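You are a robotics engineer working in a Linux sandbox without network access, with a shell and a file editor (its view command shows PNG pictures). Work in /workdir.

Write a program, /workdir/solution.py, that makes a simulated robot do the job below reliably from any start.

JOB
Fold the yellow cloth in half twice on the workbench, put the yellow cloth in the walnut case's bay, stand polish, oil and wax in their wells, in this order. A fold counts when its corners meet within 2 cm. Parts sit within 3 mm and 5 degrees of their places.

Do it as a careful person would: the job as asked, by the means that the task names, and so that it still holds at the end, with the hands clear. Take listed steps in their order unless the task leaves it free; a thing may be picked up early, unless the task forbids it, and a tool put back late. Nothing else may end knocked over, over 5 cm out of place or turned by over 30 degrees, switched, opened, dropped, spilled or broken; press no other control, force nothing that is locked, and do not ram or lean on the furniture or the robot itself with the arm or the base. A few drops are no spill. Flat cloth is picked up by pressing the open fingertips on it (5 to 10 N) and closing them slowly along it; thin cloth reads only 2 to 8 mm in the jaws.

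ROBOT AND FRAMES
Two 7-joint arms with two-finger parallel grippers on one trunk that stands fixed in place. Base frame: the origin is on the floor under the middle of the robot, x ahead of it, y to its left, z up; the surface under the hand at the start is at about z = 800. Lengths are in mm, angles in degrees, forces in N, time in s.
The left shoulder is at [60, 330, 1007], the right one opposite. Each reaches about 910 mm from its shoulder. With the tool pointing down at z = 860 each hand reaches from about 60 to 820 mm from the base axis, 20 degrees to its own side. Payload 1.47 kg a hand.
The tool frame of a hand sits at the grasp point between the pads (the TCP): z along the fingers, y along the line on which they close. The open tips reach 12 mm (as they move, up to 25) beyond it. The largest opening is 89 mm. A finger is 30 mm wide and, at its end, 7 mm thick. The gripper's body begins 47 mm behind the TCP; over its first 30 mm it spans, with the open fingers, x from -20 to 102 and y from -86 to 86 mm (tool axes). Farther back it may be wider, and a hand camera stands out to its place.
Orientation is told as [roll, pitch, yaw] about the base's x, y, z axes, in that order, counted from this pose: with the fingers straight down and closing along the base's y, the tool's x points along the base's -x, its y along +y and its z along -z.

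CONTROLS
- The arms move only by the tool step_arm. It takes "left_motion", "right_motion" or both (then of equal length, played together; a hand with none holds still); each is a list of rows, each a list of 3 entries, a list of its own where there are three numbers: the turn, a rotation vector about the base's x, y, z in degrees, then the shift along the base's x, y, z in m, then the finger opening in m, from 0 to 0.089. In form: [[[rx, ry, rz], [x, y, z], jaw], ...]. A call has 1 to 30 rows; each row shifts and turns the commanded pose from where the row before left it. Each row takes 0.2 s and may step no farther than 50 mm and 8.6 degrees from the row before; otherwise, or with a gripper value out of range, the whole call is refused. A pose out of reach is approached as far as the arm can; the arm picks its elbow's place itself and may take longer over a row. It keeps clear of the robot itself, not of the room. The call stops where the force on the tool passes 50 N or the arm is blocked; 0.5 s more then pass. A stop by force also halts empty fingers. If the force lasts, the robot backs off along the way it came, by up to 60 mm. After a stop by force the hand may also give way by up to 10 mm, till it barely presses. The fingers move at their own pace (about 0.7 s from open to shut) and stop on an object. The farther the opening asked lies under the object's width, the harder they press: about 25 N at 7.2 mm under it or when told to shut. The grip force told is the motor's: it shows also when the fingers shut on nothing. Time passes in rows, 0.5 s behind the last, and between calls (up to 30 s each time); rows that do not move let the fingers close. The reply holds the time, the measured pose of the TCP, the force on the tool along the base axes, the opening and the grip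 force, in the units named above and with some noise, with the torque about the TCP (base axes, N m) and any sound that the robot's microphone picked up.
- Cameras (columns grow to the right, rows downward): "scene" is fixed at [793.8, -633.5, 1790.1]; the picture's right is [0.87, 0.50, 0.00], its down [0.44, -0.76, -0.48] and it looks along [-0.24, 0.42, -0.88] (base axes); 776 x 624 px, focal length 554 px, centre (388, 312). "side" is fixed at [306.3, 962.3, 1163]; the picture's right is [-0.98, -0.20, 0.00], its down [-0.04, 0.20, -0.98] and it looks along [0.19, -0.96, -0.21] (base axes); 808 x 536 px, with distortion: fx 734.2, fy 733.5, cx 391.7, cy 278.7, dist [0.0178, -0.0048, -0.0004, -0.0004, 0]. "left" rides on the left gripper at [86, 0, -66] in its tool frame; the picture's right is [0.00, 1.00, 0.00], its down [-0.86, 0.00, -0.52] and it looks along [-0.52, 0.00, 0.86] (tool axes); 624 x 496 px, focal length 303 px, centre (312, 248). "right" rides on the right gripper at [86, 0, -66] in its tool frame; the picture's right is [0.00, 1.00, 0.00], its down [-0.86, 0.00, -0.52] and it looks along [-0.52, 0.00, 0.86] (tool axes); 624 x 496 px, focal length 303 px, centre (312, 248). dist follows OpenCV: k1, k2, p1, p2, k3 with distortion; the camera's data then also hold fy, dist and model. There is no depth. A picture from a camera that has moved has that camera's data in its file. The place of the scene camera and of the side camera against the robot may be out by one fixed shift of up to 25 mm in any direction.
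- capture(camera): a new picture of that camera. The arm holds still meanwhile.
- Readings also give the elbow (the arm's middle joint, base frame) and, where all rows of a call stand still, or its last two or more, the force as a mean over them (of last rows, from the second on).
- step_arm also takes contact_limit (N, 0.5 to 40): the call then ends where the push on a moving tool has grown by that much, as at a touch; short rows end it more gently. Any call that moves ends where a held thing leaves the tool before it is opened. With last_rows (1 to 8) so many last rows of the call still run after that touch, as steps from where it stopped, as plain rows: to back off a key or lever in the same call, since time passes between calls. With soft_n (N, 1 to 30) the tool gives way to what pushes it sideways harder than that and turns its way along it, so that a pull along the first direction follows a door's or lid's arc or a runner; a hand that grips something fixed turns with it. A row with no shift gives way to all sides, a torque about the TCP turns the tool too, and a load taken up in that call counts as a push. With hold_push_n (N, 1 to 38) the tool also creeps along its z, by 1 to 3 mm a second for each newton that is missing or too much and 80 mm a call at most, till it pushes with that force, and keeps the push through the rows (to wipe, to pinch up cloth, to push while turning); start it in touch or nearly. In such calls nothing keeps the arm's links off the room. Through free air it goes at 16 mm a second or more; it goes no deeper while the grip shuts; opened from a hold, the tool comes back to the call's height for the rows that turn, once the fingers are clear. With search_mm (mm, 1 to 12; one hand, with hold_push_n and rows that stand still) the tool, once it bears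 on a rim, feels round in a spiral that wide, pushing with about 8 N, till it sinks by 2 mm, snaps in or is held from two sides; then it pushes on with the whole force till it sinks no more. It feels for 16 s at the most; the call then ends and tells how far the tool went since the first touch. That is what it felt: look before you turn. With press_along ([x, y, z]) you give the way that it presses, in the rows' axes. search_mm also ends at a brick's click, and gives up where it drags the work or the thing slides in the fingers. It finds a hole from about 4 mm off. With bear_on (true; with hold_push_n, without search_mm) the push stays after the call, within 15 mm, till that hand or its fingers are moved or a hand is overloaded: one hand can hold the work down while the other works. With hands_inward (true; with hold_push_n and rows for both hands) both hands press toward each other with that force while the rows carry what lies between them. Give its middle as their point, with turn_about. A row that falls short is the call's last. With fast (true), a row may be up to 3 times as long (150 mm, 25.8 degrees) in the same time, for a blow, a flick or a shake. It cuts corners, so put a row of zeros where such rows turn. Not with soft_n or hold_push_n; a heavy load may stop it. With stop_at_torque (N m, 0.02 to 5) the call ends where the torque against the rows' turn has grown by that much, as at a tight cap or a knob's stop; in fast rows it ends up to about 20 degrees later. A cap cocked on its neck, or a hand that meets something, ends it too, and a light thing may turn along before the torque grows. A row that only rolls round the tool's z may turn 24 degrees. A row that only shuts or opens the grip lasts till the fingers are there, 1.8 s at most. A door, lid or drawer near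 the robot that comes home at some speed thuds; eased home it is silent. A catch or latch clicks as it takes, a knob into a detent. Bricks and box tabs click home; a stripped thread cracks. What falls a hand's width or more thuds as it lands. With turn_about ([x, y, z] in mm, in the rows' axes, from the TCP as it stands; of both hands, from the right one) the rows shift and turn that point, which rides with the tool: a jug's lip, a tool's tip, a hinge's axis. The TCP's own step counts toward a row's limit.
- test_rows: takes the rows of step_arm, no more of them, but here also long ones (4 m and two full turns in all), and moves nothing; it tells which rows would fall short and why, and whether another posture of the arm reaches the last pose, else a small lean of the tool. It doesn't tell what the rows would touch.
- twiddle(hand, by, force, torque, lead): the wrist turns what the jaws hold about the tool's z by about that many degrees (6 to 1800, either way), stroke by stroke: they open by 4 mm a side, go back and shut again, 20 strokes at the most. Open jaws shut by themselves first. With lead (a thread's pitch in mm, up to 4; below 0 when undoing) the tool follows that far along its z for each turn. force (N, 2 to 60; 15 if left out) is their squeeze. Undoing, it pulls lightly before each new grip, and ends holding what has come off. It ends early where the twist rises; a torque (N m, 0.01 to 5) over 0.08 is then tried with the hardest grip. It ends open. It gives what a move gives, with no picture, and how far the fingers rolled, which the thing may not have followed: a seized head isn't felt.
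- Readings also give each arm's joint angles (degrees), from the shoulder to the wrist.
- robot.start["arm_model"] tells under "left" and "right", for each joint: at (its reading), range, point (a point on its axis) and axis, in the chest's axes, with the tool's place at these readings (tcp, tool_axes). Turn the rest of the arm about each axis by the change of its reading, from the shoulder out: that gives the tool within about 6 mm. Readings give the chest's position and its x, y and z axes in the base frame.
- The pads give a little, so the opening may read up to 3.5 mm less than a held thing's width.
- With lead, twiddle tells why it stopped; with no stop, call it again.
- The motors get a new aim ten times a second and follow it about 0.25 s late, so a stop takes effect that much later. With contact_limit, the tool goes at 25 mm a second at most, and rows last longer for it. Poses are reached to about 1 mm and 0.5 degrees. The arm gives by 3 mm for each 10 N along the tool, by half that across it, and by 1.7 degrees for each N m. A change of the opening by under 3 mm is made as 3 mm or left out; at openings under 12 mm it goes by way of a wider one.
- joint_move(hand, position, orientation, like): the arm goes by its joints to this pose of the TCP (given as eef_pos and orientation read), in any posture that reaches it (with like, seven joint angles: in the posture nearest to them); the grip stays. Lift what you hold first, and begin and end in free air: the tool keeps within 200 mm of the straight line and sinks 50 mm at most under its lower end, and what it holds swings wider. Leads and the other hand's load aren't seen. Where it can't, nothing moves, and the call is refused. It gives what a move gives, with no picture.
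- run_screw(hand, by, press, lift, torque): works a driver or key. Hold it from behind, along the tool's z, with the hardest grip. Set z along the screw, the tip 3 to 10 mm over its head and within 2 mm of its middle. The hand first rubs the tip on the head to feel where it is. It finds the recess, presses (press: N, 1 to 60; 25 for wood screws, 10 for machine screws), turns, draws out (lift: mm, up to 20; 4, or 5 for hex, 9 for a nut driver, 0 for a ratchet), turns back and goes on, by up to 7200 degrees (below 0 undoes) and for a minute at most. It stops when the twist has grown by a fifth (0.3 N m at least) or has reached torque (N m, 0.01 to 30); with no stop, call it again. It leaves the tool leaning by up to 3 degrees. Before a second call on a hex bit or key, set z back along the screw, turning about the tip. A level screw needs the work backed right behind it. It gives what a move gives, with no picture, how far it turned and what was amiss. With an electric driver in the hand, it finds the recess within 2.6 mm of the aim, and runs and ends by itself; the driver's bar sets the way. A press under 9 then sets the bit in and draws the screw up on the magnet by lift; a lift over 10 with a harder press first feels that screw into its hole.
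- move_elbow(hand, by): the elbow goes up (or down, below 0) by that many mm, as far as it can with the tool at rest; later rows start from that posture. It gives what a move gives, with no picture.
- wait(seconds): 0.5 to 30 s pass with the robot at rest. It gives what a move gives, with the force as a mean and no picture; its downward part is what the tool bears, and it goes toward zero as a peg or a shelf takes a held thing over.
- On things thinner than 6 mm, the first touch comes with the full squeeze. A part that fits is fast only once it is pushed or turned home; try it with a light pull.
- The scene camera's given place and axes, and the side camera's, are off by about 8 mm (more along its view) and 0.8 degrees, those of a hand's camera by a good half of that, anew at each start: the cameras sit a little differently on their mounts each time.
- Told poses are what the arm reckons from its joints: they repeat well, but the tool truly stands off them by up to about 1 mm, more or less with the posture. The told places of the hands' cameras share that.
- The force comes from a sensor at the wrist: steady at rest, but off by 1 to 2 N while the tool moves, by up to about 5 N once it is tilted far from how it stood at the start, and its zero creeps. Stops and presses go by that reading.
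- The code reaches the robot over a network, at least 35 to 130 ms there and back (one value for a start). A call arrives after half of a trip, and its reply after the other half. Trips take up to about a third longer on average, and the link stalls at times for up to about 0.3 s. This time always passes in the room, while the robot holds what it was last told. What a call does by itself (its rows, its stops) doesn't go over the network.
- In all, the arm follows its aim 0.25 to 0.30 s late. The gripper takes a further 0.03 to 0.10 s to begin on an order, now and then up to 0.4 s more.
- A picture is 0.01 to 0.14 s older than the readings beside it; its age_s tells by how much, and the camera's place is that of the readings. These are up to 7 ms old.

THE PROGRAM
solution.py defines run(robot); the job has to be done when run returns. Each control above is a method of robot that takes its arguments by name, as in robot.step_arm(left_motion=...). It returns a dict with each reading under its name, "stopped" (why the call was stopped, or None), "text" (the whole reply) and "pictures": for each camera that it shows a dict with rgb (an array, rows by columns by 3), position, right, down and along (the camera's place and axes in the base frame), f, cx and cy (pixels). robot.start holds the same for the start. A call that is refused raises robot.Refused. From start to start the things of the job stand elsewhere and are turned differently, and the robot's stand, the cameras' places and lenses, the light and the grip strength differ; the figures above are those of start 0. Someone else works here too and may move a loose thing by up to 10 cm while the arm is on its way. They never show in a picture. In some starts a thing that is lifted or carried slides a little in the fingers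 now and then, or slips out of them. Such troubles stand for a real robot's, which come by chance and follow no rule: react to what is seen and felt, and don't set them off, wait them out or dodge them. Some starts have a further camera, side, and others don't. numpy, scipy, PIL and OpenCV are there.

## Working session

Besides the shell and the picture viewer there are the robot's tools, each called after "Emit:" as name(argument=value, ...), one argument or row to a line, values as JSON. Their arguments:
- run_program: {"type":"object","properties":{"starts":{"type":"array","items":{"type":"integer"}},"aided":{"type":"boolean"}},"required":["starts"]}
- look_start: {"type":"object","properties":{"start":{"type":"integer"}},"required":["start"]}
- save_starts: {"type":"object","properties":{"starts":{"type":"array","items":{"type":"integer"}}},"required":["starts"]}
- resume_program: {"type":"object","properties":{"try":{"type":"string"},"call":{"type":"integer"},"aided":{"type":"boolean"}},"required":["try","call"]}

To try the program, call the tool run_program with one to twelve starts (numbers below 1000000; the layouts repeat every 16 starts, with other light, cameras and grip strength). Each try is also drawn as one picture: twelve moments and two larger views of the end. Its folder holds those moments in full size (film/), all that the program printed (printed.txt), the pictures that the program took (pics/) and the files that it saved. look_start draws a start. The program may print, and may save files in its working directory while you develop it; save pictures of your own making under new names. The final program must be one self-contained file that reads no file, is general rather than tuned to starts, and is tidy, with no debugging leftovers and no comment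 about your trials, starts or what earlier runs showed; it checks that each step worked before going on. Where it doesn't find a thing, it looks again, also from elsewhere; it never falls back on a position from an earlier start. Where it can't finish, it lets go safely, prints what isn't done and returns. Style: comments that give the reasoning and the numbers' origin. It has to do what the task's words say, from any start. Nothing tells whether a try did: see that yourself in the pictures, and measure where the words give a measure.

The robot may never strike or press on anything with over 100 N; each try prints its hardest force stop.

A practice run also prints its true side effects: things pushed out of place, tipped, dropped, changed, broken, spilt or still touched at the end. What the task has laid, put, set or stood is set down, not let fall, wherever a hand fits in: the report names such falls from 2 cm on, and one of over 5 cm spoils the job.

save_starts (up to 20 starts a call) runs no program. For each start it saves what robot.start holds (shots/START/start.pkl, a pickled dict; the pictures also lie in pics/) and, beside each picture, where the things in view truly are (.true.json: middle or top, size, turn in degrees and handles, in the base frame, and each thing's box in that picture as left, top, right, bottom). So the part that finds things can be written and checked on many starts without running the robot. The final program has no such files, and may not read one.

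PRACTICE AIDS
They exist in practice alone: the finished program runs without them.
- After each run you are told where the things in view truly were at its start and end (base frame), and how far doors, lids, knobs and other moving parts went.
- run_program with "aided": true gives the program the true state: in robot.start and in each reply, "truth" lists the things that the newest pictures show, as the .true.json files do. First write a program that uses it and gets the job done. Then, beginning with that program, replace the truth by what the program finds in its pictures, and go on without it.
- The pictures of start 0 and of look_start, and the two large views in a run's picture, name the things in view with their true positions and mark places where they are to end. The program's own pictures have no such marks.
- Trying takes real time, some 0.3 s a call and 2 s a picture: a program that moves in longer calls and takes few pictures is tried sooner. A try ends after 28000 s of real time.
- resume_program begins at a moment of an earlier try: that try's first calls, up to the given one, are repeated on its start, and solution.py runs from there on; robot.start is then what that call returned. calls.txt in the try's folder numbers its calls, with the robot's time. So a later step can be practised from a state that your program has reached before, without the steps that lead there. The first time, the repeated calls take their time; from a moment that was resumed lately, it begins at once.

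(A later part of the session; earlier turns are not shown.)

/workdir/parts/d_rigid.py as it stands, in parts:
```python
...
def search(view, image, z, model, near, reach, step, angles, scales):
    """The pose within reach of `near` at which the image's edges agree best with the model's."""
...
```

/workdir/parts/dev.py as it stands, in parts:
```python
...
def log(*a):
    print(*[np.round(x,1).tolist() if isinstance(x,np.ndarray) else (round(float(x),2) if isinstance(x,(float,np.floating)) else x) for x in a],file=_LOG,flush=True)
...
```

Emit:
run_program(
  starts=[136,137,138,139,140,141,142,143,144,145,146,147],
  aided=true,
)

```text
start 136: the program ran to its end; ended at 309 s after 127 calls; force stops 0; side effects: none; picture: runs/020_start136/film.png
truly, at the start (base frame, mm): yellow cloth middle [575.0, 291.0, 822.0], its own corners [[617.0, 304.0, 801.0], [558.0, 395.0, 801.0], [597.0, 330.0, 832.0], [554.0, 179.0, 805.0]], 23% lying open; workbench top [460.0, -30.0, 802.0], turned -90.0 degrees; walnut case's bay top [564.0, -243.0, 812.0], turned -91.0 degrees; walnut case middle [563.0, -283.0, 818.0], turned -91.0 degrees; guitar polish bottle middle [630.0, -479.0, 854.0], turned -88.0 degrees; fretboard oil bottle middle [555.0, -478.0, 846.0], turned -85.0 degrees; fret wax tin middle [480.0, -476.0, 822.0], turned -91.0 degrees; plywood board middle [628.0, -801.0, 977.0], turned -91.0 degrees; grip mat middle [635.0, -815.0, 972.0], its own corners [[502.0, -610.0, 972.0], [502.0, -1011.0, 972.0], [710.0, -1024.0, 972.0], [800.0, -610.0, 972.0]], 100% lying open; drill chuck middle [650.0, -800.0, 1132.0], turned to -0.2 degrees (shut 0.0, open 360.0); drill press table middle [645.0, -806.0, 954.0], slid to 0.0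 (shut 0.0, open 40.0); drill quill middle [650.0, -800.0, 1240.0], slid to 48.6 (shut 0.0, open 60.0)
truly, at the end (base frame, mm): yellow cloth middle [573.0, -246.0, 822.0], its own corners [[531.0, -148.0, 813.0], [518.0, -170.0, 816.0], [519.0, -164.0, 813.0], [492.0, -196.0, 812.0]], 24% lying open; workbench top [460.0, -30.0, 802.0], turned -90.0 degrees; walnut case's bay top [564.0, -243.0, 812.0], turned -92.0 degrees; walnut case middle [563.0, -283.0, 818.0], turned -92.0 degrees; guitar polish bottle middle [631.0, -479.0, 854.0], turned -88.0 degrees; fretboard oil bottle middle [556.0, -477.0, 846.0], turned -85.0 degrees; fret wax tin middle [481.0, -475.0, 822.0], turned -92.0 degrees; cardboard sheet middle [626.0, -204.0, 802.0], turned -91.0 degrees; steel threaded insert middle [709.0, -336.0, 810.0], turned -72.0 degrees; brass threaded insert middle [742.0, -252.0, 810.0], turned -72.0 degrees; pencil middle [765.0, -118.0, 808.0], turned -84.0 degrees; long hex key middle [707.0, -472.0, 814.0], turned -14.0 degrees; black neck bolt middle [745.0, 53.0, 840.0], turned -100.0 degrees; maple offcut middle [875.0, -235.0, 809.0], turned -97.0 degrees; mahogany trial block middle [745.0, 53.0, 818.0], turned -100.0 degrees
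truly, parts that move: drill chuck turns from 0 (shut) to 360 (open) degrees: -0.2 at the start, -0.2 to -0.2 on the way, -0.2 at the end; drill press table slides from 0 (shut) to 40 (open) mm: 0 at the start, 0 to 0 on the way, 0 at the end; drill quill slides from 0 (shut) to 60 (open) mm: 48.6 at the start, 48.6 to 48.6 on the way, 48.6 at the end; left bench drawer slides from 0 (shut) to 340 (open) mm: 0 at the start, 0 to 0 on the way, 0 at the end; right bench drawer slides from 0 (shut) to 340 (open) mm: 0 at the start, 0 to 0 on the way, 0 at the end; vise jaw slides from 0 (shut) to 90 (open) mm: 80 at the start, 80 to 80 on the way, 80 at the end; vise handle turns from 0 (shut) to 8100 (open) degrees: 7200 at the start, 7200 to 7200 on the way, 7200 at the end

start 137: the program ran to its end; ended at 467 s after 206 calls; force stops 0; side effects: none; picture: runs/020_start137/film.png
truly, at the start (base frame, mm): yellow cloth middle [680.0, 196.0, 823.0], its own corners [[731.0, 216.0, 801.0], [656.0, 312.0, 801.0], [735.0, 246.0, 824.0], [640.0, 72.0, 805.0]], 21% lying open; workbench top [560.0, -130.0, 802.0], turned -90.0 degrees; walnut case's bay top [659.0, -322.0, 812.0], turned -92.0 degrees; walnut case middle [657.0, -362.0, 818.0], turned -92.0 degrees; guitar polish bottle middle [724.0, -559.0, 854.0], turned -88.0 degrees; fretboard oil bottle middle [649.0, -557.0, 846.0], turned -85.0 degrees; fret wax tin middle [574.0, -555.0, 822.0], turned -92.0 degrees; left bench drawer middle [522.0, 100.0, 678.0], slid to 0.0 (shut 0.0, open 340.0); black neck bolt middle [841.0, -28.0, 840.0], turned -100.0 degrees
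truly, at the end (base frame, mm): yellow cloth middle [664.0, -324.0, 819.0], its own corners [[591.0, -257.0, 817.0], [592.0, -260.0, 814.0], [667.0, -222.0, 829.0], [598.0, -253.0, 814.0]], 27% lying open; workbench top [560.0, -130.0, 802.0], turned -90.0 degrees; walnut case's bay top [658.0, -316.0, 812.0], turned -92.0 degrees; walnut case middle [656.0, -356.0, 818.0], turned -92.0 degrees; guitar polish bottle middle [722.0, -553.0, 854.0], turned -89.0 degrees; fretboard oil bottle middle [647.0, -550.0, 846.0], turned -86.0 degrees; fret wax tin middle [572.0, -548.0, 822.0], turned -92.0 degrees; cardboard sheet middle [720.0, -278.0, 802.0], turned -92.0 degrees; steel threaded insert middle [802.0, -411.0, 810.0], turned -72.0 degrees; brass threaded insert middle [835.0, -327.0, 810.0], turned -72.0 degrees; vise jaw middle [308.0, 480.0, 858.0], slid to 80.0 (shut 0.0, open 90.0); pencil middle [860.0, -193.0, 808.0], turned -84.0 degrees; vise handle middle [221.0, 480.0, 840.0], turned to 7200.0 degrees (shut 0.0, open 8100.0); right bench drawer middle [521.0, -480.0, 678.0], slid to 0.0 (shut 0.0, open 340.0); long hex key middle [798.0, -547.0, 814.0], turned -14.0 degrees; black neck bolt middle [842.0, -22.0, 840.0], turned -100.0 degrees
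truly, parts that move: left bench drawer slides from 0 (shut) to 340 (open) mm: 0 at the start, 0 to 0 on the way, 0 at the end; vise jaw slides from 0 (shut) to 90 (open) mm: 80 at the start, 80 to 80 on the way, 80 at the end; vise handle turns from 0 (shut) to 8100 (open) degrees: 7200 at the start, 7200 to 7200 on the way, 7200 at the end; right bench drawer slides from 0 (shut) to 340 (open) mm: 0 at the start, 0 to 0 on the way, 0 at the end

start 138: the program ran to its end; ended at 276 s after 120 calls; force stops 0; side effects: ck cloth on the floor; picture: runs/020_start138/film.png
truly, at the start (base frame, mm): yellow cloth middle [561.0, 267.0, 823.0], its own corners [[610.0, 275.0, 801.0], [569.0, 387.0, 801.0], [623.0, 303.0, 808.0], [513.0, 222.0, 801.0]], 22% lying open; workbench top [460.0, -30.0, 802.0], turned -90.0 degrees; walnut case's bay top [572.0, -240.0, 812.0], turned -90.0 degrees; walnut case middle [572.0, -280.0, 818.0], turned -90.0 degrees; guitar polish bottle middle [645.0, -475.0, 854.0], turned -87.0 degrees; fretboard oil bottle middle [570.0, -475.0, 846.0], turned -84.0 degrees; fret wax tin middle [495.0, -475.0, 822.0], turned -90.0 degrees; long hex key middle [721.0, -466.0, 814.0], turned -12.0 degrees; steel threaded insert middle [720.0, -330.0, 810.0], turned -70.0 degrees; cardboard sheet middle [634.0, -200.0, 802.0], turned -90.0 degrees; brass threaded insert middle [750.0, -245.0, 810.0], turned -70.0 degrees; drill chuck middle [650.0, -800.0, 1132.0], turned to -0.2 degrees (shut 0.0, open 360.0); plywood board middle [628.0, -801.0, 977.0], turned -90.0 degrees
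truly, at the end (base frame, mm): yellow cloth middle [187.0, 147.0, 45.0], its own corners [[221.0, 65.0, 53.0], [263.0, 295.0, 28.0], [218.0, 106.0, 64.0], [166.0, 75.0, 70.0]], 31% lying open; workbench top [460.0, -30.0, 802.0], turned -90.0 degrees; walnut case's bay top [573.0, -240.0, 812.0], turned -90.0 degrees; walnut case middle [573.0, -280.0, 818.0], turned -90.0 degrees; guitar polish bottle middle [645.0, -475.0, 854.0], turned -87.0 degrees; fretboard oil bottle middle [570.0, -475.0, 846.0], turned -84.0 degrees; fret wax tin middle [495.0, -474.0, 822.0], turned -90.0 degrees
truly, parts that move: drill chuck turns from 0 (shut) to 360 (open) degrees: -0.2 at the start, -0.2 to -0.2 on the way, -0.2 at the end; vise jaw slides from 0 (shut) to 90 (open) mm: 80 at the start, 80 to 80 on the way, 80 at the end; vise handle turns from 0 (shut) to 8100 (open) degrees: 7200 at the start, 7200 to 7200 on the way, 7200 at the end

start 139: the program ran to its end; ended at 443 s after 182 calls; force stops 0; side effects: none; picture: runs/020_start139/film.png
truly, at the start (base frame, mm): yellow cloth middle [626.0, 340.0, 820.0], its own corners [[664.0, 367.0, 801.0], [594.0, 449.0, 811.0], [676.0, 392.0, 819.0], [563.0, 245.0, 804.0]], 24% lying open; workbench top [510.0, 20.0, 802.0], turned -90.0 degrees; walnut case's bay top [627.0, -177.0, 812.0], turned -91.0 degrees; walnut case middle [626.0, -217.0, 818.0], turned -91.0 degrees; guitar polish bottle middle [694.0, -414.0, 854.0], turned -88.0 degrees; fretboard oil bottle middle [619.0, -412.0, 846.0], turned -85.0 degrees; fret wax tin middle [544.0, -410.0, 822.0], turned -91.0 degrees; black neck bolt middle [807.0, 118.0, 840.0], turned -99.0 degrees; drill chuck middle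 [700.0, -750.0, 1132.0], turned to -0.2 degrees (shut 0.0, open 360.0); cardboard sheet middle [689.0, -139.0, 802.0], turned -91.0 degrees; drill quill middle [700.0, -750.0, 1240.0], slid to 48.6 (shut 0.0, open 60.0); mahogany trial block middle [807.0, 118.0, 818.0], turned -99.0 degrees; plywood board middle [678.0, -751.0, 977.0], turned -91.0 degrees; grip mat middle [685.0, -765.0, 972.0], its own corners [[552.0, -560.0, 972.0], [552.0, -961.0, 972.0], [760.0, -974.0, 972.0], [850.0, -560.0, 972.0]], 100% lying open; left bench drawer middle [472.0, 250.0, 678.0], slid to 0.0 (shut 0.0, open 340.0)
truly, at the end (base frame, mm): yellow cloth middle [420.0, 163.0, 803.0], its own corners [[574.0, 34.0, 806.0], [286.0, 9.0, 803.0], [268.0, 292.0, 802.0], [517.0, 280.0, 805.0]], 94% lying open; workbench top [510.0, 20.0, 802.0], turned -90.0 degrees; walnut case's bay top [627.0, -178.0, 812.0], turned -91.0 degrees; walnut case middle [626.0, -218.0, 818.0], turned -91.0 degrees; guitar polish bottle middle [694.0, -414.0, 854.0], turned -88.0 degrees; fretboard oil bottle middle [619.0, -412.0, 846.0], turned -85.0 degrees; fret wax tin middle [544.0, -411.0, 822.0], turned -91.0 degrees; vise jaw middle [258.0, 630.0, 858.0], slid to 80.0 (shut 0.0, open 90.0); vise handle middle [171.0, 630.0, 840.0], turned to 7200.0 degrees (shut 0.0, open 8100.0); oil bottle cap middle [670.0, 720.0, 943.0], turned -80.0 degrees
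truly, parts that move: drill chuck turns from 0 (shut) to 360 (open) degrees: -0.2 at the start, -0.2 to -0.2 on the way, -0.2 at the end; drill quill slides from 0 (shut) to 60 (open) mm: 48.6 at the start, 48.6 to 48.6 on the way, 48.6 at the end; left bench drawer slides from 0 (shut) to 340 (open) mm: 0 at the start, 0 to 0 on the way, 0 at the end; right bench drawer slides from 0 (shut) to 340 (open) mm: 0 at the start, 0 to 0 on the way, 0 at the end; vise jaw slides from 0 (shut) to 90 (open) mm: 80 at the start, 80 to 80 on the way, 80 at the end; vise handle turns from 0 (shut) to 8100 (open) degrees: 7200 at the start, 7200 to 7200 on the way, 7200 at the end

start 140: the program ran to its end; ended at 309 s after 130 calls; force stops 0; side effects: none; picture: runs/020_start140/film.png
truly, at the start (base frame, mm): yellow cloth middle [585.0, 186.0, 826.0], its own corners [[636.0, 189.0, 801.0], [589.0, 273.0, 801.0], [632.0, 197.0, 840.0], [557.0, 75.0, 805.0]], 20% lying open; workbench top [460.0, -130.0, 802.0], turned -90.0 degrees; walnut case's bay top [570.0, -317.0, 812.0], turned -91.0 degrees; walnut case middle [570.0, -357.0, 818.0], turned -91.0 degrees; guitar polish bottle middle [641.0, -553.0, 854.0], turned -87.0 degrees; fretboard oil bottle middle [566.0, -552.0, 846.0], turned -84.0 degrees; fret wax tin middle [491.0, -551.0, 822.0], turned -91.0 degrees; black neck bolt middle [747.0, -19.0, 840.0], turned -99.0 degrees; mahogany trial block middle [747.0, -19.0, 818.0], turned -99.0 degrees
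truly, at the end (base frame, mm): yellow cloth middle [578.0, -313.0, 817.0], its own corners [[523.0, -229.0, 813.0], [516.0, -236.0, 812.0], [502.0, -248.0, 812.0], [517.0, -235.0, 814.0]], 25% lying open; workbench top [460.0, -130.0, 802.0], turned -90.0 degrees; walnut case's bay top [570.0, -317.0, 812.0], turned -91.0 degrees; walnut case middle [570.0, -357.0, 818.0], turned -91.0 degrees; guitar polish bottle middle [641.0, -553.0, 854.0], turned -87.0 degrees; fretboard oil bottle middle [566.0, -552.0, 846.0], turned -84.0 degrees; fret wax tin middle [491.0, -551.0, 822.0], turned -91.0 degrees; cardboard sheet middle [632.0, -278.0, 802.0], turned -90.0 degrees; steel threaded insert middle [717.0, -409.0, 810.0], turned -71.0 degrees; brass threaded insert middle [748.0, -324.0, 810.0], turned -71.0 degrees; pencil middle [770.0, -190.0, 808.0], turned -83.0 degrees; vise jaw middle [208.0, 480.0, 858.0], slid to 80.0 (shut 0.0, open 90.0); long hex key middle [717.0, -545.0, 814.0], turned -13.0 degrees; black neck bolt middle [747.0, -19.0, 840.0], turned -99.0 degrees; vise handle middle [121.0, 480.0, 840.0], turned to 7200.0 degrees (shut 0.0, open 8100.0); maple offcut middle [875.0, -335.0, 809.0], turned -97.0 degrees
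truly, parts that move: vise jaw slides from 0 (shut) to 90 (open) mm: 80 at the start, 80 to 80 on the way, 80 at the end; vise handle turns from 0 (shut) to 8100 (open) degrees: 7200 at the start, 7200 to 7200 on the way, 7200 at the end

start 141: the program ran to its end; ended at 437 s after 184 calls; force stops 0; side effects: none; picture: runs/020_start141/film.png
truly, at the start (base frame, mm): yellow cloth middle [637.0, 355.0, 818.0], its own corners [[681.0, 365.0, 801.0], [628.0, 442.0, 801.0], [701.0, 376.0, 816.0], [593.0, 258.0, 805.0]], 19% lying open; workbench top [510.0, 20.0, 802.0], turned -90.0 degrees; walnut case's bay top [615.0, -166.0, 812.0], turned -93.0 degrees; walnut case middle [613.0, -206.0, 818.0], turned -93.0 degrees; guitar polish bottle middle [675.0, -405.0, 854.0], turned -90.0 degrees; fretboard oil bottle middle [600.0, -401.0, 846.0], turned -87.0 degrees; fret wax tin middle [525.0, -396.0, 822.0], turned -93.0 degrees; cardboard sheet middle [678.0, -130.0, 802.0], turned -93.0 degrees; right bench drawer middle [471.0, -330.0, 678.0], slid to 0.0 (shut 0.0, open 340.0); steel threaded insert middle [758.0, -264.0, 810.0], turned -73.0 degrees; long hex key middle [751.0, -400.0, 814.0], turned -15.0 degrees; brass threaded insert middle [792.0, -181.0, 810.0], turned -73.0 degrees
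truly, at the end (base frame, mm): yellow cloth middle [428.0, 169.0, 804.0], its own corners [[573.0, 23.0, 804.0], [289.0, 25.0, 811.0], [297.0, 311.0, 801.0], [561.0, 318.0, 801.0]], 93% lying open; workbench top [510.0, 20.0, 802.0], turned -90.0 degrees; walnut case's bay top [632.0, -170.0, 812.0], turned -96.0 degrees; walnut case middle [628.0, -210.0, 818.0], turned -96.0 degrees; guitar polish bottle middle [680.0, -412.0, 854.0], turned -92.0 degrees; fretboard oil bottle middle [606.0, -404.0, 846.0], turned -89.0 degrees; fret wax tin middle [531.0, -396.0, 822.0], turned -96.0 degrees; vise jaw middle [258.0, 630.0, 858.0], slid to 80.0 (shut 0.0, open 90.0); vise handle middle [171.0, 630.0, 840.0], turned to 7200.0 degrees (shut 0.0, open 8100.0)
truly, parts that move: right bench drawer slides from 0 (shut) to 340 (open) mm: 0 at the start, 0 to 0 on the way, 0 at the end; left bench drawer slides from 0 (shut) to 340 (open) mm: 0 at the start, 0 to 0 on the way, 0 at the end; vise jaw slides from 0 (shut) to 90 (open) mm: 80 at the start, 80 to 80 on the way, 80 at the end; vise handle turns from 0 (shut) to 8100 (open) degrees: 7200 at the start, 7200 to 7200 on the way, 7200 at the end

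start 142: the program ran to its end; ended at 524 s after 222 calls; force stops 0; side effects: none; picture: runs/020_start142/film.png
truly, at the start (base frame, mm): yellow cloth middle [618.0, 313.0, 825.0], its own corners [[671.0, 320.0, 801.0], [614.0, 402.0, 801.0], [674.0, 351.0, 827.0], [574.0, 215.0, 806.0]], 19% lying open; workbench top [510.0, 20.0, 802.0], turned -90.0 degrees; walnut case's bay top [604.0, -192.0, 812.0], turned -93.0 degrees; walnut case middle [602.0, -232.0, 818.0], turned -93.0 degrees; guitar polish bottle middle [666.0, -430.0, 854.0], turned -89.0 degrees; fretboard oil bottle middle [592.0, -427.0, 846.0], turned -86.0 degrees; fret wax tin middle [517.0, -424.0, 822.0], turned -93.0 degrees; cardboard sheet middle [667.0, -155.0, 802.0], turned -92.0 degrees; right bench drawer middle [471.0, -330.0, 678.0], slid to 0.0 (shut 0.0, open 340.0)
truly, at the end (base frame, mm): yellow cloth middle [612.0, -190.0, 817.0], its own corners [[564.0, -114.0, 812.0], [564.0, -116.0, 813.0], [534.0, -112.0, 812.0], [522.0, -135.0, 814.0]], 28% lying open; workbench top [510.0, 20.0, 802.0], turned -90.0 degrees; walnut case's bay top [605.0, -192.0, 812.0], turned -93.0 degrees; walnut case middle [603.0, -232.0, 818.0], turned -93.0 degrees; guitar polish bottle middle [667.0, -431.0, 854.0], turned -89.0 degrees; fretboard oil bottle middle [592.0, -427.0, 846.0], turned -86.0 degrees; fret wax tin middle [517.0, -424.0, 822.0], turned -93.0 degrees; cardboard sheet middle [667.0, -155.0, 802.0], turned -92.0 degrees; steel threaded insert middle [748.0, -289.0, 810.0], turned -73.0 degrees; brass threaded insert middle [782.0, -206.0, 810.0], turned -73.0 degrees; pencil middle [808.0, -72.0, 808.0], turned -85.0 degrees;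 long hex key middle [743.0, -425.0, 814.0], turned -15.0 degrees; black neck bolt middle [791.0, 99.0, 840.0], turned -101.0 degrees; mahogany trial block middle [791.0, 99.0, 818.0], turned -101.0 degrees; maple offcut middle [925.0, -185.0, 809.0], turned -97.0 degrees
truly, parts that move: right bench drawer slides from 0 (shut) to 340 (open) mm: 0 at the start, 0 to 0 on the way, 0 at the end; vise jaw slides from 0 (shut) to 90 (open) mm: 80 at the start, 80 to 80 on the way, 80 at the end; vise handle turns from 0 (shut) to 8100 (open) degrees: 7200 at the start, 7200 to 7200 on the way, 7200 at the end

start 143: the program ran to its end; ended at 523 s after 220 calls; force stops 0; side effects: none; picture: runs/020_start143/film.png
truly, at the start (base frame, mm): yellow cloth middle [593.0, 286.0, 818.0], its own corners [[627.0, 301.0, 801.0], [558.0, 373.0, 801.0], [647.0, 325.0, 804.0], [567.0, 175.0, 808.0]], 20% lying open; workbench top [460.0, -30.0, 802.0], turned -90.0 degrees; walnut case's bay top [558.0, -211.0, 812.0], turned -92.0 degrees; walnut case middle [557.0, -251.0, 818.0], turned -92.0 degrees; guitar polish bottle middle [625.0, -448.0, 854.0], turned -88.0 degrees; fretboard oil bottle middle [550.0, -446.0, 846.0], turned -85.0 degrees; fret wax tin middle [475.0, -444.0, 822.0], turned -92.0 degrees; drill chuck middle [650.0, -800.0, 1132.0], turned to -0.2 degrees (shut 0.0, open 360.0); plywood board middle [628.0, -801.0, 977.0], turned -91.0 degrees; grip mat middle [635.0, -815.0, 972.0], its own corners [[502.0, -610.0, 972.0], [502.0, -1011.0, 972.0], [710.0, -1024.0, 972.0], [800.0, -610.0, 972.0]], 100% lying open; drill press table middle [645.0, -806.0, 954.0], slid to 0.0 (shut 0.0, open 40.0)
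truly, at the end (base frame, mm): yellow cloth middle [568.0, -222.0, 823.0], its own corners [[560.0, -116.0, 833.0], [517.0, -152.0, 824.0], [494.0, -190.0, 812.0], [526.0, -158.0, 837.0]], 24% lying open; workbench top [460.0, -30.0, 802.0], turned -90.0 degrees; walnut case's bay top [559.0, -211.0, 812.0], turned -92.0 degrees; walnut case middle [558.0, -251.0, 818.0], turned -92.0 degrees; guitar polish bottle middle [625.0, -448.0, 854.0], turned -88.0 degrees; fretboard oil bottle middle [551.0, -446.0, 846.0], turned -85.0 degrees; fret wax tin middle [476.0, -444.0, 822.0], turned -92.0 degrees; cardboard sheet middle [621.0, -173.0, 802.0], turned -91.0 degrees; steel threaded insert middle [704.0, -305.0, 810.0], turned -72.0 degrees; brass threaded insert middle [737.0, -221.0, 810.0], turned -72.0 degrees; pencil middle [760.0, -87.0, 808.0], turned -84.0 degrees; right bench drawer middle [421.0, -380.0, 678.0], slid to 0.0 (shut 0.0, open 340.0); long hex key middle [702.0, -441.0, 814.0], turned -14.0 degrees; black neck bolt middle [740.0, 84.0, 840.0], turned -100.0 degrees; mahogany trial block middle [740.0, 84.0, 818.0], turned -100.0 degrees; maple offcut middle [875.0, -235.0, 809.0], turned -97.0 degrees
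truly, parts that move: drill chuck turns from 0 (shut) to 360 (open) degrees: -0.2 at the start, -0.2 to -0.2 on the way, -0.2 at the end; drill press table slides from 0 (shut) to 40 (open) mm: 0 at the start, 0 to 0 on the way, 0 at the end; left bench drawer slides from 0 (shut) to 340 (open) mm: 0 at the start, 0 to 0 on the way, 0 at the end; right bench drawer slides from 0 (shut) to 340 (open) mm: 0 at the start, 0 to 0 on the way, 0 at the end; vise jaw slides from 0 (shut) to 90 (open) mm: 80 at the start, 80 to 80 on the way, 80 at the end; vise handle turns from 0 (shut) to 8100 (open) degrees: 7200 at the start, 7200 to 7200 on the way, 7200 at the end

start 144: the program ran to its end; ended at 494 s after 215 calls; force stops 0; side effects: none; picture: runs/020_start144/film.png
truly, at the start (base frame, mm): yellow cloth middle [577.0, 200.0, 822.0], its own corners [[623.0, 234.0, 801.0], [542.0, 296.0, 801.0], [626.0, 258.0, 815.0], [552.0, 113.0, 805.0]], 21% lying open; workbench top [460.0, -80.0, 802.0], turned -90.0 degrees; walnut case's bay top [559.0, -274.0, 812.0], turned -92.0 degrees; walnut case middle [558.0, -314.0, 818.0], turned -92.0 degrees; guitar polish bottle middle [623.0, -512.0, 854.0], turned -89.0 degrees; fretboard oil bottle middle [548.0, -509.0, 846.0], turned -86.0 degrees; fret wax tin middle [473.0, -506.0, 822.0], turned -92.0 degrees; drill chuck middle [650.0, -850.0, 1132.0], turned to -0.2 degrees (shut 0.0, open 360.0); plywood board middle [628.0, -851.0, 977.0], turned -91.0 degrees
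truly, at the end (base frame, mm): yellow cloth middle [566.0, -287.0, 822.0], its own corners [[500.0, -226.0, 813.0], [505.0, -219.0, 812.0], [486.0, -215.0, 812.0], [488.0, -238.0, 814.0]], 22% lying open; workbench top [460.0, -80.0, 802.0], turned -90.0 degrees; walnut case's bay top [559.0, -274.0, 812.0], turned -92.0 degrees; walnut case middle [558.0, -314.0, 818.0], turned -92.0 degrees; guitar polish bottle middle [623.0, -512.0, 854.0], turned -89.0 degrees; fretboard oil bottle middle [548.0, -509.0, 846.0], turned -86.0 degrees; fret wax tin middle [473.0, -506.0, 822.0], turned -92.0 degrees; cardboard sheet middle [622.0, -237.0, 802.0], turned -92.0 degrees; steel threaded insert middle [704.0, -370.0, 810.0], turned -72.0 degrees; brass threaded insert middle [737.0, -286.0, 810.0], turned -72.0 degrees; pencil middle [762.0, -152.0, 808.0], turned -84.0 degrees; right bench drawer middle [421.0, -430.0, 678.0], slid to 0.0 (shut 0.0, open 340.0); long hex key middle [700.0, -506.0, 814.0], turned -14.0 degrees; vise jaw middle [208.0, 530.0, 858.0], slid to 80.0 (shut 0.0, open 90.0); left bench drawer middle [422.0, 150.0, 678.0], slid to 0.0 (shut 0.0, open 340.0); black neck bolt middle [744.0, 19.0, 840.0], turned -100.0 degrees
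truly, parts that move: drill chuck turns from 0 (shut) to 360 (open) degrees: -0.2 at the start, -0.2 to -0.2 on the way, -0.2 at the end; vise jaw slides from 0 (shut) to 90 (open) mm: 80 at the start, 80 to 80 on the way, 80 at the end; left bench drawer slides from 0 (shut) to 340 (open) mm: 0 at the start, 0 to 0 on the way, 0 at the end; right bench drawer slides from 0 (shut) to 340 (open) mm: 0 at the start, 0 to 0 on the way, 0 at the end; vise handle turns from 0 (shut) to 8100 (open) degrees: 7200 at the start, 7200 to 7200 on the way, 7200 at the end

start 145: the program ran to its end; ended at 302 s after 133 calls; force stops 0; side effects: none; picture: runs/020_start145/film.png
truly, at the start (base frame, mm): yellow cloth middle [592.0, 291.0, 824.0], its own corners [[634.0, 300.0, 801.0], [585.0, 385.0, 801.0], [659.0, 342.0, 801.0], [552.0, 189.0, 804.0]], 22% lying open; workbench top [460.0, -30.0, 802.0], turned -90.0 degrees; walnut case's bay top [563.0, -225.0, 812.0], turned -93.0 degrees; walnut case middle [561.0, -265.0, 818.0], turned -93.0 degrees; guitar polish bottle middle [625.0, -463.0, 854.0], turned -89.0 degrees; fretboard oil bottle middle [550.0, -459.0, 846.0], turned -86.0 degrees; fret wax tin middle [475.0, -456.0, 822.0], turned -93.0 degrees; drill chuck middle [650.0, -800.0, 1132.0], turned to -0.2 degrees (shut 0.0, open 360.0); drill quill middle [650.0, -800.0, 1240.0], slid to 48.6 (shut 0.0, open 60.0); plywood board middle [628.0, -801.0, 977.0], turned -91.0 degrees; grip mat middle [635.0, -815.0, 972.0], its own corners [[502.0, -610.0, 972.0], [502.0, -1011.0, 972.0], [710.0, -1024.0, 972.0], [800.0, -610.0, 972.0]], 100% lying open; drill press table middle [645.0, -806.0, 954.0], slid to 0.0 (shut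 0.0, open 40.0)
truly, at the end (base frame, mm): yellow cloth middle [571.0, -225.0, 819.0], its own corners [[506.0, -156.0, 812.0], [510.0, -154.0, 813.0], [529.0, -125.0, 837.0], [488.0, -178.0, 812.0]], 26% lying open; workbench top [460.0, -30.0, 802.0], turned -90.0 degrees; walnut case's bay top [563.0, -225.0, 812.0], turned -93.0 degrees; walnut case middle [561.0, -265.0, 818.0], turned -93.0 degrees; guitar polish bottle middle [625.0, -463.0, 854.0], turned -89.0 degrees; fretboard oil bottle middle [550.0, -459.0, 846.0], turned -86.0 degrees; fret wax tin middle [475.0, -456.0, 822.0], turned -93.0 degrees; cardboard sheet middle [626.0, -188.0, 802.0], turned -92.0 degrees; steel threaded insert middle [707.0, -321.0, 810.0], turned -73.0 degrees; brass threaded insert middle [740.0, -238.0, 810.0], turned -73.0 degrees; pencil middle [767.0, -104.0, 808.0], turned -85.0 degrees; long hex key middle [701.0, -457.0, 814.0], turned -15.0 degrees; black neck bolt middle [749.0, 67.0, 840.0], turned -101.0 degrees; maple offcut middle [875.0, -235.0, 809.0], turned -97.0 degrees; mahogany trial block middle [749.0, 67.0, 818.0], turned -101.0 degrees
truly, parts that move: drill chuck turns from 0 (shut) to 360 (open) degrees: -0.2 at the start, -0.2 to -0.2 on the way, -0.2 at the end; drill quill slides from 0 (shut) to 60 (open) mm: 48.6 at the start, 48.6 to 48.6 on the way, 48.6 at the end; drill press table slides from 0 (shut) to 40 (open) mm: 0 at the start, 0 to 0 on the way, 0 at the end; vise jaw slides from 0 (shut) to 90 (open) mm: 80 at the start, 80 to 80 on the way, 80 at the end; vise handle turns from 0 (shut) to 8100 (open) degrees: 7200 at the start, 7200 to 7200 on the way, 7200 at the end

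start 146: the program ran to its end; ended at 451 s after 196 calls; force stops 0; side effects: none; picture: runs/020_start146/film.png
truly, at the start (base frame, mm): yellow cloth middle [652.0, 329.0, 820.0], its own corners [[688.0, 338.0, 801.0], [626.0, 420.0, 801.0], [705.0, 352.0, 801.0], [667.0, 214.0, 805.0]], 21% lying open; workbench top [510.0, 20.0, 802.0], turned -90.0 degrees; walnut case's bay top [622.0, -185.0, 812.0], turned -91.0 degrees; walnut case middle [621.0, -225.0, 818.0], turned -91.0 degrees; guitar polish bottle middle [691.0, -420.0, 854.0], turned -87.0 degrees; fretboard oil bottle middle [616.0, -419.0, 846.0], turned -84.0 degrees; fret wax tin middle [541.0, -418.0, 822.0], turned -91.0 degrees; plywood board middle [678.0, -751.0, 977.0], turned -91.0 degrees; drill chuck middle [700.0, -750.0, 1132.0], turned to -0.2 degrees (shut 0.0, open 360.0); grip mat middle [685.0, -765.0, 972.0], its own corners [[552.0, -560.0, 972.0], [552.0, -961.0, 972.0], [760.0, -974.0, 972.0], [850.0, -560.0, 972.0]], 100% lying open; drill press table middle [695.0, -757.0, 954.0], slid to 0.0 (shut 0.0, open 40.0); drill quill middle [700.0, -750.0, 1240.0], slid to 48.6 (shut 0.0, open 60.0)
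truly, at the end (base frame, mm): yellow cloth middle [413.0, 146.0, 804.0], its own corners [[565.0, 285.0, 801.0], [534.0, 9.0, 804.0], [279.0, 5.0, 801.0], [278.0, 288.0, 801.0]], 90% lying open; workbench top [510.0, 20.0, 802.0], turned -90.0 degrees; walnut case's bay top [622.0, -185.0, 812.0], turned -91.0 degrees; walnut case middle [621.0, -225.0, 818.0], turned -91.0 degrees; guitar polish bottle middle [692.0, -421.0, 854.0], turned -87.0 degrees; fretboard oil bottle middle [617.0, -420.0, 846.0], turned -84.0 degrees; fret wax tin middle [542.0, -419.0, 822.0], turned -91.0 degrees; vise jaw middle [258.0, 630.0, 858.0], slid to 80.0 (shut 0.0, open 90.0); vise handle middle [171.0, 630.0, 840.0], turned to 7200.0 degrees (shut 0.0, open 8100.0)
truly, parts that move: drill chuck turns from 0 (shut) to 360 (open) degrees: -0.2 at the start, -0.2 to -0.2 on the way, -0.2 at the end; drill press table slides from 0 (shut) to 40 (open) mm: 0 at the start, 0 to 0 on the way, 0 at the end; drill quill slides from 0 (shut) to 60 (open) mm: 48.6 at the start, 48.6 to 48.6 on the way, 48.6 at the end; left bench drawer slides from 0 (shut) to 340 (open) mm: 0 at the start, 0 to 0 on the way, 0 at the end; right bench drawer slides from 0 (shut) to 340 (open) mm: 0 at the start, 0 to 0 on the way, 0 at the end; vise jaw slides from 0 (shut) to 90 (open) mm: 80 at the start, 80 to 80 on the way, 80 at the end; vise handle turns from 0 (shut) to 8100 (open) degrees: 7200 at the start, 7200 to 7200 on the way, 7200 at the end

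start 147: the program ran to its end; ended at 436 s after 193 calls; force stops 0; side effects: none; picture: runs/020_start147/film.png
truly, at the start (base frame, mm): yellow cloth middle [605.0, 319.0, 820.0], its own corners [[644.0, 340.0, 801.0], [573.0, 413.0, 801.0], [623.0, 360.0, 827.0], [622.0, 197.0, 804.0]], 23% lying open; workbench top [460.0, 20.0, 802.0], turned -90.0 degrees; walnut case's bay top [579.0, -184.0, 812.0], turned -90.0 degrees; walnut case middle [579.0, -224.0, 818.0], turned -90.0 degrees; guitar polish bottle middle [653.0, -419.0, 854.0], turned -86.0 degrees; fretboard oil bottle middle [578.0, -420.0, 846.0], turned -83.0 degrees; fret wax tin middle [503.0, -420.0, 822.0], turned -90.0 degrees; plywood board middle [628.0, -751.0, 977.0], turned -91.0 degrees; grip mat middle [635.0, -765.0, 972.0], its own corners [[502.0, -560.0, 972.0], [502.0, -961.0, 972.0], [710.0, -974.0, 972.0], [800.0, -560.0, 972.0]], 100% lying open; drill chuck middle [650.0, -750.0, 1132.0], turned to -0.2 degrees (shut 0.0, open 360.0); drill press table middle [645.0, -756.0, 954.0], slid to 0.0 (shut 0.0, open 40.0); drill quill middle [650.0, -750.0, 1240.0], slid to 48.6 (shut 0.0, open 60.0); cardboard sheet middle [639.0, -144.0, 802.0], turned -89.0 degrees; left bench drawer middle [422.0, 250.0, 678.0], slid to 0.0 (shut 0.0, open 340.0); black neck bolt middle [750.0, 117.0, 840.0], turned -98.0 degrees; mahogany trial block middle [750.0, 117.0, 818.0], turned -98.0 degrees
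truly, at the end (base frame, mm): yellow cloth middle [592.0, -186.0, 818.0], its own corners [[526.0, -117.0, 817.0], [520.0, -111.0, 813.0], [538.0, -105.0, 813.0], [537.0, -107.0, 814.0]], 24% lying open; workbench top [460.0, 20.0, 802.0], turned -90.0 degrees; walnut case's bay top [604.0, -188.0, 812.0], turned -93.0 degrees; walnut case middle [602.0, -228.0, 818.0], turned -93.0 degrees; guitar polish bottle middle [663.0, -427.0, 854.0], turned -90.0 degrees; fretboard oil bottle middle [588.0, -422.0, 846.0], turned -87.0 degrees; fret wax tin middle [513.0, -418.0, 822.0], turned -93.0 degrees; cardboard sheet middle [667.0, -151.0, 802.0], turned -93.0 degrees; steel threaded insert middle [746.0, -286.0, 810.0], turned -73.0 degrees; brass threaded insert middle [781.0, -203.0, 810.0], turned -73.0 degrees; pencil middle [809.0, -70.0, 808.0], turned -85.0 degrees; right bench drawer middle [421.0, -330.0, 678.0], slid to 0.0 (shut 0.0, open 340.0); long hex key middle [739.0, -422.0, 814.0], turned -15.0 degrees; left bench drawer middle [422.0, 250.0, 678.0], slid to 0.0 (shut 0.0, open 340.0); maple offcut middle [875.0, -185.0, 809.0], turned -97.0 degrees; black neck bolt middle [795.0, 101.0, 840.0], turned -101.0 degrees
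truly, parts that move: drill chuck turns from 0 (shut) to 360 (open) degrees: -0.2 at the start, -0.2 to -0.2 on the way, -0.2 at the end; drill press table slides from 0 (shut) to 40 (open) mm: 0 at the start, 0 to 0 on the way, 0 at the end; drill quill slides from 0 (shut) to 60 (open) mm: 48.6 at the start, 48.6 to 48.6 on the way, 48.6 at the end; left bench drawer slides from 0 (shut) to 340 (open) mm: 0 at the start, 0 to 0 on the way, 0 at the end; right bench drawer slides from 0 (shut) to 340 (open) mm: 0 at the start, 0 to 0 on the way, 0 at the end; vise jaw slides from 0 (shut) to 90 (open) mm: 80 at the start, 80 to 80 on the way, 80 at the end; vise handle turns from 0 (shut) to 8100 (open) degrees: 7200 at the start, 7200 to 7200 on the way, 7200 at the end
```

```bash
cd /workdir && cat > an4.py <<'E'
import sys,glob,re,ast,numpy as np
run=sys.argv[1]
def desc(l):
    C=np.array(ast.literal_eval(re.search(r'\[\[.*\]\]',l).group(0)))
    P=sorted((np.linalg.norm(C[a]-C[b]),a,b) for a in range(4) for b in range(a))
    if P[0][0]>120: s='sides %s'%([int(np.linalg.norm(C[k]-C[k-1])) for k in range(4)])
    elif P[-1][0]>200:
        a,b=P[0][1:]; c,e=[k for k in range(4) if k not in (a,b)]
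        s=' | '.join('%d%d %s z%d,%d'%(a,b,(C[a]-C[b])[:2].tolist(),C[a,2]-800,C[b,2]-800) for a,b in sorted(((a,b),(c,e)),key=lambda p:-C[p[0],1]))
    else: s='max %d %s'%(P[-1][0],(C-[*C.mean(0)[:2].round(),800]).astype(int).tolist())
    return s.replace(', ',',')
for d in sorted(glob.glob(f'runs/{run}_*')):
    if len(sys.argv)>2 and d.split('start')[1] not in sys.argv[2:]: continue
    L=open(d+'/log.txt').read().split('\n'); print('==',d[5:]); line=''; cap=None; want=False; prev=''
    for l in L:
        if ' cap ' in l and '[[' in l:
            cap=l
            if want: line+=' '+l.split()[2][0]+':'+desc(l)
        elif l.startswith('flat?') and not want: line+=' %d'%(100*float(l.split()[1]))
        elif l.startswith('ROUND'): a=l.split(); line+=' '+('H' if a[1]=='True' else 'T')+a[2]; want=False
        elif l.startswith('LAY'): line+='+' if '-' not in l else '-'
        elif l.startswith('HANG'): line+=' hang'
        elif l.startswith('SMOOTHING'): line+=' s'
        elif l.startswith('TUG'): line+=' tug'
        elif l.startswith('AGAIN'): print(line); line=''; want=False
        elif l.startswith(('M1','M2','C2','CARRY','FOLD','STOWED','FIX')):
            if l.startswith(('M1','M2','C2','CARRY','FIX')):
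                print(line); line='  '+re.sub(r'\{.*\}',lambda m:str({k:v for k,v in ast.literal_eval(m.group(0)).items() if k not in ('until','back')}).replace("'","").replace(' ',''),l)[:70]; prev=l
                if l.startswith('M1'): line+=' '+desc(cap)
            want=True
        elif l.startswith('seen'): line+='\n      '+l.replace(', ',',')
        elif l.startswith(('unfin','Unfin')): line+=' UNF'
        m=re.findall(r' w([\d.]+) g(\d+)',l)
        if m and prev and float(m[-1][0])<12 and re.search(r', 84[0-4]\.\d\]',l): line+=' w'+'/'.join(a for a,g in m); prev=''
    print(line)
E
python3 an4.py 020
```

```text
== 020_start136
 22 57 T6- 43 T12+ 81 T6- 95 H12 96 H12+ 101 s 101
  M1 sides [290,289,293,289] w2.0/2.0 r:03 [4,11] z1,1 | 21 [-5,-4] z1,1
      seen1 [143,297,146,290] [0,1,1,3] [1,6,4,2] [88,178,-88,0]
  C2 {c2:(76,18),lean:45} w3.6 s:max 60 [[-24,29,53],[14,-12,54],[20,-12,51],[-9,-4,62]] r:max 30 [[-8,20,1],[4,-6,2],[3,-6,1],[2,-9,1]]
      seen2 [148,170,152,141] [2,7,2,4] [5,15,8,2] [131,-132,-37,48]
  CARRY [450.0, -70.5] w3.2 r:max 61 [[16,22,13],[3,0,16],[4,6,13],[-23,-26,12]]
== 020_start137
 19 32 T12 31 T12+ 51 T12- 99 s 100 tug 100
  M1 sides [291,292,291,291] w2.2/2.5 r:32 [2,-1] z1,2 | 01 [1,-3] z3,5
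      seen1 [144,295,145,291] [1,2,1,2] [2,4,5,0] [88,179,-89,0]
  C2 {c2:(44,18),lean:45} w2.5 s:max 44 [[10,3,43],[18,-7,49],[-13,-18,44],[-15,22,41]] r:max 46 [[-4,9,1],[5,-3,1],[5,-25,1],[-6,20,1]]
      seen2 [166,169,147,152] [9,18,1,2] [10,26,0,9] [137,-124,-37,49]
 28 T12+ 54 T6 53 T6 52 T12 51 T12- 64 T6+ 100 s 102
  M1 sides [285,293,283,291] w2.5/2.5 r:03 [0,4] z5,1 | 21 [3,-3] z1,1
      seen1 [145,292,144,294] [1,1,1,2] [2,4,7,1] [90,-179,-89,0]
  C2 {c2:(60,18),lean:45} w3.2 s:max 79 [[-19,-23,56],[20,-16,62],[7,52,60],[-10,-13,55]] r:max 86 [[-1,-26,6],[7,-17,1],[-5,60,4],[-1,-15,1]]
      seen2 [163,172,148,165] [32,37,3,18] [14,38,8,13] [141,-123,-35,51]
  CARRY [557.2, -151.8] w8.3 r:max 85 [[-21,-9,17],[-20,-12,14],[55,26,29],[-14,-5,14]]
== 020_start138
 18 36 T12 35 T12+ 84 T6- 99 H12+ 101 s 101 H12+ 101 s 102 H12+ UNF
== 020_start139
 23 39 T6+ 31 T12- 44 T6+ 46 T12- 50 T6+ 86 T12- 87 H12- 84 H12- 79 T12- 75 T6+ 83 T6- 97 UNF
== 020_start140
 17 48 T6+ 86 T12- 96 H12+ 101 s 101 H12- 90 H12+ 103
  M1 sides [292,290,295,292] w2.4/2.0 r:32 [1,-4] z1,1 | 01 [2,-4] z2,6
      seen1 [145,297,146,291] [1,2,1,2] [0,4,3,1] [87,178,-89,0]
  C2 {c2:(44,18),lean:45} w3.6 s:max 33 [[9,11,40],[10,-1,44],[-16,-11,41],[-4,0,41]] r:max 26 [[-2,12,1],[3,2,1],[-1,-14,1],[-1,1,1]]
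      seen2 [147,162,156,145] [0,1,1,1] [5,4,16,1] [48,137,-125,-39]
  CARRY [452.4, -130.8] w6.8 r:max 28 [[9,8,13],[2,1,12],[-12,-11,12],[3,2,14]]
== 020_start141
 17 45 T12+ 67 T6- 96 H12+ 97 s 98
  M1 sides [290,285,269,289] w2.2/2.2 r:32 [-3,-2] z1,1 | 01 [2,-4] z3,4
      seen1 [147,299,141,289] [0,1,3,3] [1,7,8,3] [86,179,-89,-2]
  C2 {c2:(60,12),lean:45} w3.0 s:max 58 [[12,-25,63],[19,-12,59],[-19,21,45],[-10,16,54]] r:max 70 [[21,-26,4],[12,-17,1],[-20,31,1],[-11,14,1]]
      seen2 [151,184,158,145] [32,17,1,29] [0,29,6,13] [142,-114,-22,69]
 28 T12+ 35 T12 33 T6+ 79 T12- 82 T12 83 T12+ 91 H12- 94 UNF
== 020_start142
 18 38 T12- 48 T6+ 96 s 98 H12- 82 H6+ 102
  M1 sides [294,288,295,295] w2.3/2.0 r:03 [1,2] z1,2 | 21 [-1,-2] z2,1
      seen1 [146,296,144,290] [0,3,0,3] [0,6,4,0] [88,179,-89,-1]
  C2 {c2:(60,18),lean:45} w3.2 s:max 69 [[4,50,57],[4,-17,56],[16,-17,56],[-22,-14,61]] r:max 67 [[-15,47,1],[6,-13,1],[8,-16,1],[1,-19,3]]
      seen2 [161,164,145,156] [28,37,11,26] [16,30,3,1] [149,-119,-27,55]
 28 T6 28 32 T12- 63 T6+ 95 T6- 95 H12+ 101 s 101
  M1 sides [292,291,293,288] w2.0/2.3 r:23 [-1,7] z1,2 | 10 [-1,4] z1,6
      seen1 [145,293,144,296] [0,0,1,1] [10,4,2,0] [91,-179,-89,0]
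  C2 {c2:(60,18),lean:45} w3.6 s:max 61 [[29,-1,65],[16,8,63],[-18,7,37],[-29,-15,49]] r:max 51 [[13,20,1],[7,15,1],[-15,-5,1],[-5,-28,1]]
      seen2 [156,178,155,151] [31,25,1,2] [5,28,18,2] [56,150,-113,-30]
  CARRY [507.6, -20.4] w3.2 r:max 47 [[18,5,12],[18,3,13],[-12,7,12],[-24,-16,14]]
== 020_start143
 19 39 T12 38 T12+ 93 H12- 99 s 101 H12+ 101 s 102
  M1 sides [291,288,295,287] w2.4/2.4 r:03 [1,17] z4,14 | 21 [-1,-7] z1,1
      seen1 [143,300,148,291] [1,2,1,2] [2,6,5,1] [87,179,-89,0]
  C2 {c2:(60,12),lean:45} w3.2 s:max 56 [[-4,10,54],[18,-5,51],[19,-3,48],[-34,-4,68]] r:max 25 [[-9,8,13],[0,0,1],[0,3,1],[8,-11,18]]
      seen2 [135,155,151,146] [0,1,2,5] [0,8,12,7] [53,145,-122,-28]
 25 T12+ 81 T12- 94 s 97 H12+ 100 s 101 H12+ 101 s 102
  M1 sides [288,288,292,288] w2.0/2.0 r:10 [-3,-8] z3,1 | 23 [15,-7] z2,6
      seen1 [144,299,144,297] [1,1,3,1] [8,7,10,10] [89,-178,-88,1]
  C2 {c2:(44,18),lean:45} w2.0 s:max 76 [[13,34,50],[-37,-2,62],[-11,-19,58],[36,-14,41]] r:max 96 [[-35,37,1],[-21,-19,1],[0,-32,1],[58,12,4]]
      seen2 [124,171,143,181] [20,20,4,9] [23,18,9,10] [154,-131,-31,55]
  CARRY [430.4, -31.5] w4.0 r:max 101 [[36,38,33],[-7,2,24],[-30,-36,12],[2,-4,37]]
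== 020_start144
 17 43 T6+ 51 T6- 97 s 100
  M1 sides [289,292,294,284] w2.0/2.4 r:10 [-3,1] z1,1 | 23 [-2,3] z7,1
      seen1 [140,298,148,286] [1,1,1,3] [1,4,6,1] [88,179,-87,0]
  C2 {c2:(44,18),lean:45} w2.0 s:max 49 [[-16,3,37],[-13,-21,44],[22,-6,48],[7,24,43]] r:max 46 [[-9,4,1],[3,-21,1],[7,-8,1],[-1,25,1]]
      seen2 [164,180,142,141] [9,9,3,2] [1,20,4,4] [130,-124,-35,48]
 28 T12+ 30 T12 28 T6 28 28 40 T6+ 68 T12- 99 H12+ 101 s 101
  M1 sides [281,290,293,289] w2.0/2.4 r:23 [0,18] z1,2 | 10 [0,5] z1,3
      seen1 [141,301,147,290] [0,2,0,4] [2,5,7,1] [87,178,-88,0]
  C2 {c2:(60,12),lean:45} w3.1 s:max 68 [[36,-4,58],[26,8,51],[-31,4,57],[-31,-8,69]] r:max 21 [[10,1,1],[0,11,1],[-11,-2,1],[3,-10,1]]
      seen2 [140,162,150,145] [4,0,1,9] [5,17,3,3] [53,149,-119,-26]
  CARRY [440.8, -106.4] w4.1 r:max 25 [[5,-2,13],[10,5,12],[-9,9,12],[-7,-14,14]]
== 020_start145
 17 56 T12 56 T12+ 53 T6- 80 T6- 99 s 100 H6+ 102 s 102
  M1 sides [290,291,293,291] w2.4/2.0 r:23 [-1,5] z3,3 | 10 [1,2] z1,2
      seen1 [146,294,145,289] [1,2,0,3] [2,6,5,0] [88,179,-89,0]
  C2 {c2:(76,18),lean:45} w2.7 s:max 61 [[20,-12,57],[14,-8,57],[-22,32,51],[-14,-13,60]] r:max 66 [[5,-8,1],[3,-4,1],[-15,35,19],[6,-25,1]]
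      seen2 [148,183,161,145] [32,26,4,37] [4,21,12,16] [132,-129,-33,55]
  CARRY [458.0, -52.1] w7.5 r:max 71 [[-2,-3,12],[2,-1,13],[21,28,37],[-20,-25,12]]
== 020_start146
 17 43 T6 43 T12- 54 T6+ 100 s 101 tug 101
  M1 sides [289,292,290,292] w2.4/2.4 r:32 [-2,-5] z1,1 | 01 [2,-7] z1,2
      seen1 [145,294,144,294] [1,1,1,1] [0,5,5,0] [88,179,-91,0]
  C2 {c2:(60,12),lean:45} w2.7 s:max 72 [[28,4,65],[33,7,69],[-36,-8,53],[-26,-1,54]] r:max 74 [[17,29,2],[21,29,1],[-20,-33,1],[-18,-26,2]]
      seen2 [151,160,110,155] [2,1,9,18] [21,15,3,0] [57,152,-119,-42]
 23 T12- 62 T12+ 81 T12- 100 s 100 H6+ 101 H6- 101 s 102 H12- 92 UNF
== 020_start147
 13 42 T6+ 64 T6- 96 H12+ 97 s 100 H6- 101 H6- 101 H6 98 H12- 101 H12 99 H6+ 93 H6- 99 s 100
  M1 sides [288,289,292,289] w2.4/2.4 r:30 [2,0] z1,1 | 12 [-6,4] z8,1
      seen1 [146,296,146,291] [0,0,0,2] [0,6,3,0] [88,179,-89,0]
  C2 {c2:(60,18),lean:45} w3.2 s:max 28 [[-15,-9,53],[11,-6,54],[5,11,55],[1,6,56]] r:max 24 [[0,-13,4],[1,-2,1],[1,11,2],[-1,6,2]]
      seen2 [144,158,155,145] [0,0,1,0] [1,3,15,3] [43,132,-131,-43]
  CARRY [459.9, -4.0] w3.2 r:max 18 [[-4,-7,17],[-10,-1,13],[8,5,13],[7,3,14]]
```

```bash
cd /workdir && for r in 015 016 017; do python3 an3.py $r 2>/dev/null | grep -A6 "   M2" | grep -v "SMOOTH\|CARRY\|^--" | cut -c1-110; echo; done | head -120; ls runs | sed 's/_.*//' | uniq -c | tr '\n' ' '
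```

```text
   M2 {'m2': (36, 13, 9)}
      w ['2.0', '2.4']
      l 15 [-9,2] z16,4 | 9 [7,4] z3,7
      l 14 [-6,0] z17,4 | 6 [5,3] z5,7
      l 17 [-12,4] z16,4 | 8 [7,4] z4,7
      l 16 [-10,4] z17,4 | 3 [2,3] z6,7
      l 20 [-12,12] z15,4 | 3 [3,1] z6,6
   M2 {'m2': (44, 9, 9)}
      w ['2.0', '4.8']
      l 20 [3,-15] z5,18 | 20 [-15,6] z17,5
      l 19 [-2,13] z21,6 | 17 [12,-5] z5,17
      l 15 [3,-10] z8,20 | 20 [-14,6] z18,5
      l 14 [4,-9] z8,19 | 18 [-12,4] z18,5
      l 14 [5,-7] z8,20 | 24 [-18,9] z18,4
   M2 {'m2': (44, 13, 6)}
      w ['2.0', '1.5']
      l 13 [9,-9] z11,8 | 20 [17,-7] z9,18
      l 12 [10,-8] z14,12 | 15 [12,-5] z9,17
      l 12 [11,-6] z11,8 | 16 [14,-5] z9,17
      l 12 [11,-5] z10,7 | 16 [13,-5] z9,17
      l 12 [8,-8] z11,7 | 20 [17,-7] z9,17
   M2 {'m2': (36, 13, 9)}
      w ['2.5', '2.5']
      l 3 [3,-2] z4,5 | 18 [-10,-16] z9,11
      l 1 [1,-1] z4,5 | 17 [-9,-15] z9,10
      l 11 [8,-8] z4,5 | 19 [-11,-16] z9,10
      l 9 [7,-7] z4,5 | 20 [-13,-16] z9,9
      l 15 [11,-11] z5,5 | 17 [-11,-14] z9,10
   M2 {'m2': (44, 9, 9)}
      w ['0.0', '2.9']
   FOLD2
      r 39 [-35,-19] z1,0 | 10 [8,-6] z1,1
      r 39 [-35,-19] z1,0 | 10 [8,-6] z1,1
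      r 39 [-35,-19] z1,0 | 10 [8,-6] z1,1
      r 39 [-35,-19] z1,0 | 10 [8,-6] z1,1
   M2 {'m2': (36, 13, 9)}
      w ['2.7', '2.7']
      l 5 [1,5] z6,3 | 19 [-6,18] z25,19
      l 5 [0,4] z6,3 | 19 [-5,18] z26,19
      l 5 [1,4] z6,3 | 19 [-5,18] z25,19
      l 3 [0,3] z6,4 | 18 [-2,17] z26,18
   FOLD2
   M2 {'m2': (36, 13, 9)}
      w ['2.4', '6.3']
      l 11 [11,-4] z5,5 | 25 [-19,-1] z1,18
      l 3 [3,-2] z5,5 | 24 [-18,-1] z2,19
      l 13 [11,-7] z5,5 | 27 [-21,-2] z2,19
      l 7 [6,-4] z5,5 | 26 [-19,0] z2,20
      l 15 [13,-9] z5,5 | 27 [-21,-3] z2,19

      1 002       6 003       8 004       1 005       1 006       1 007       1 008       1 009       1 010       1 011       1 012       1 013       1 014       6 015      10 016      12 017      12 018      12 019      12 020 
```

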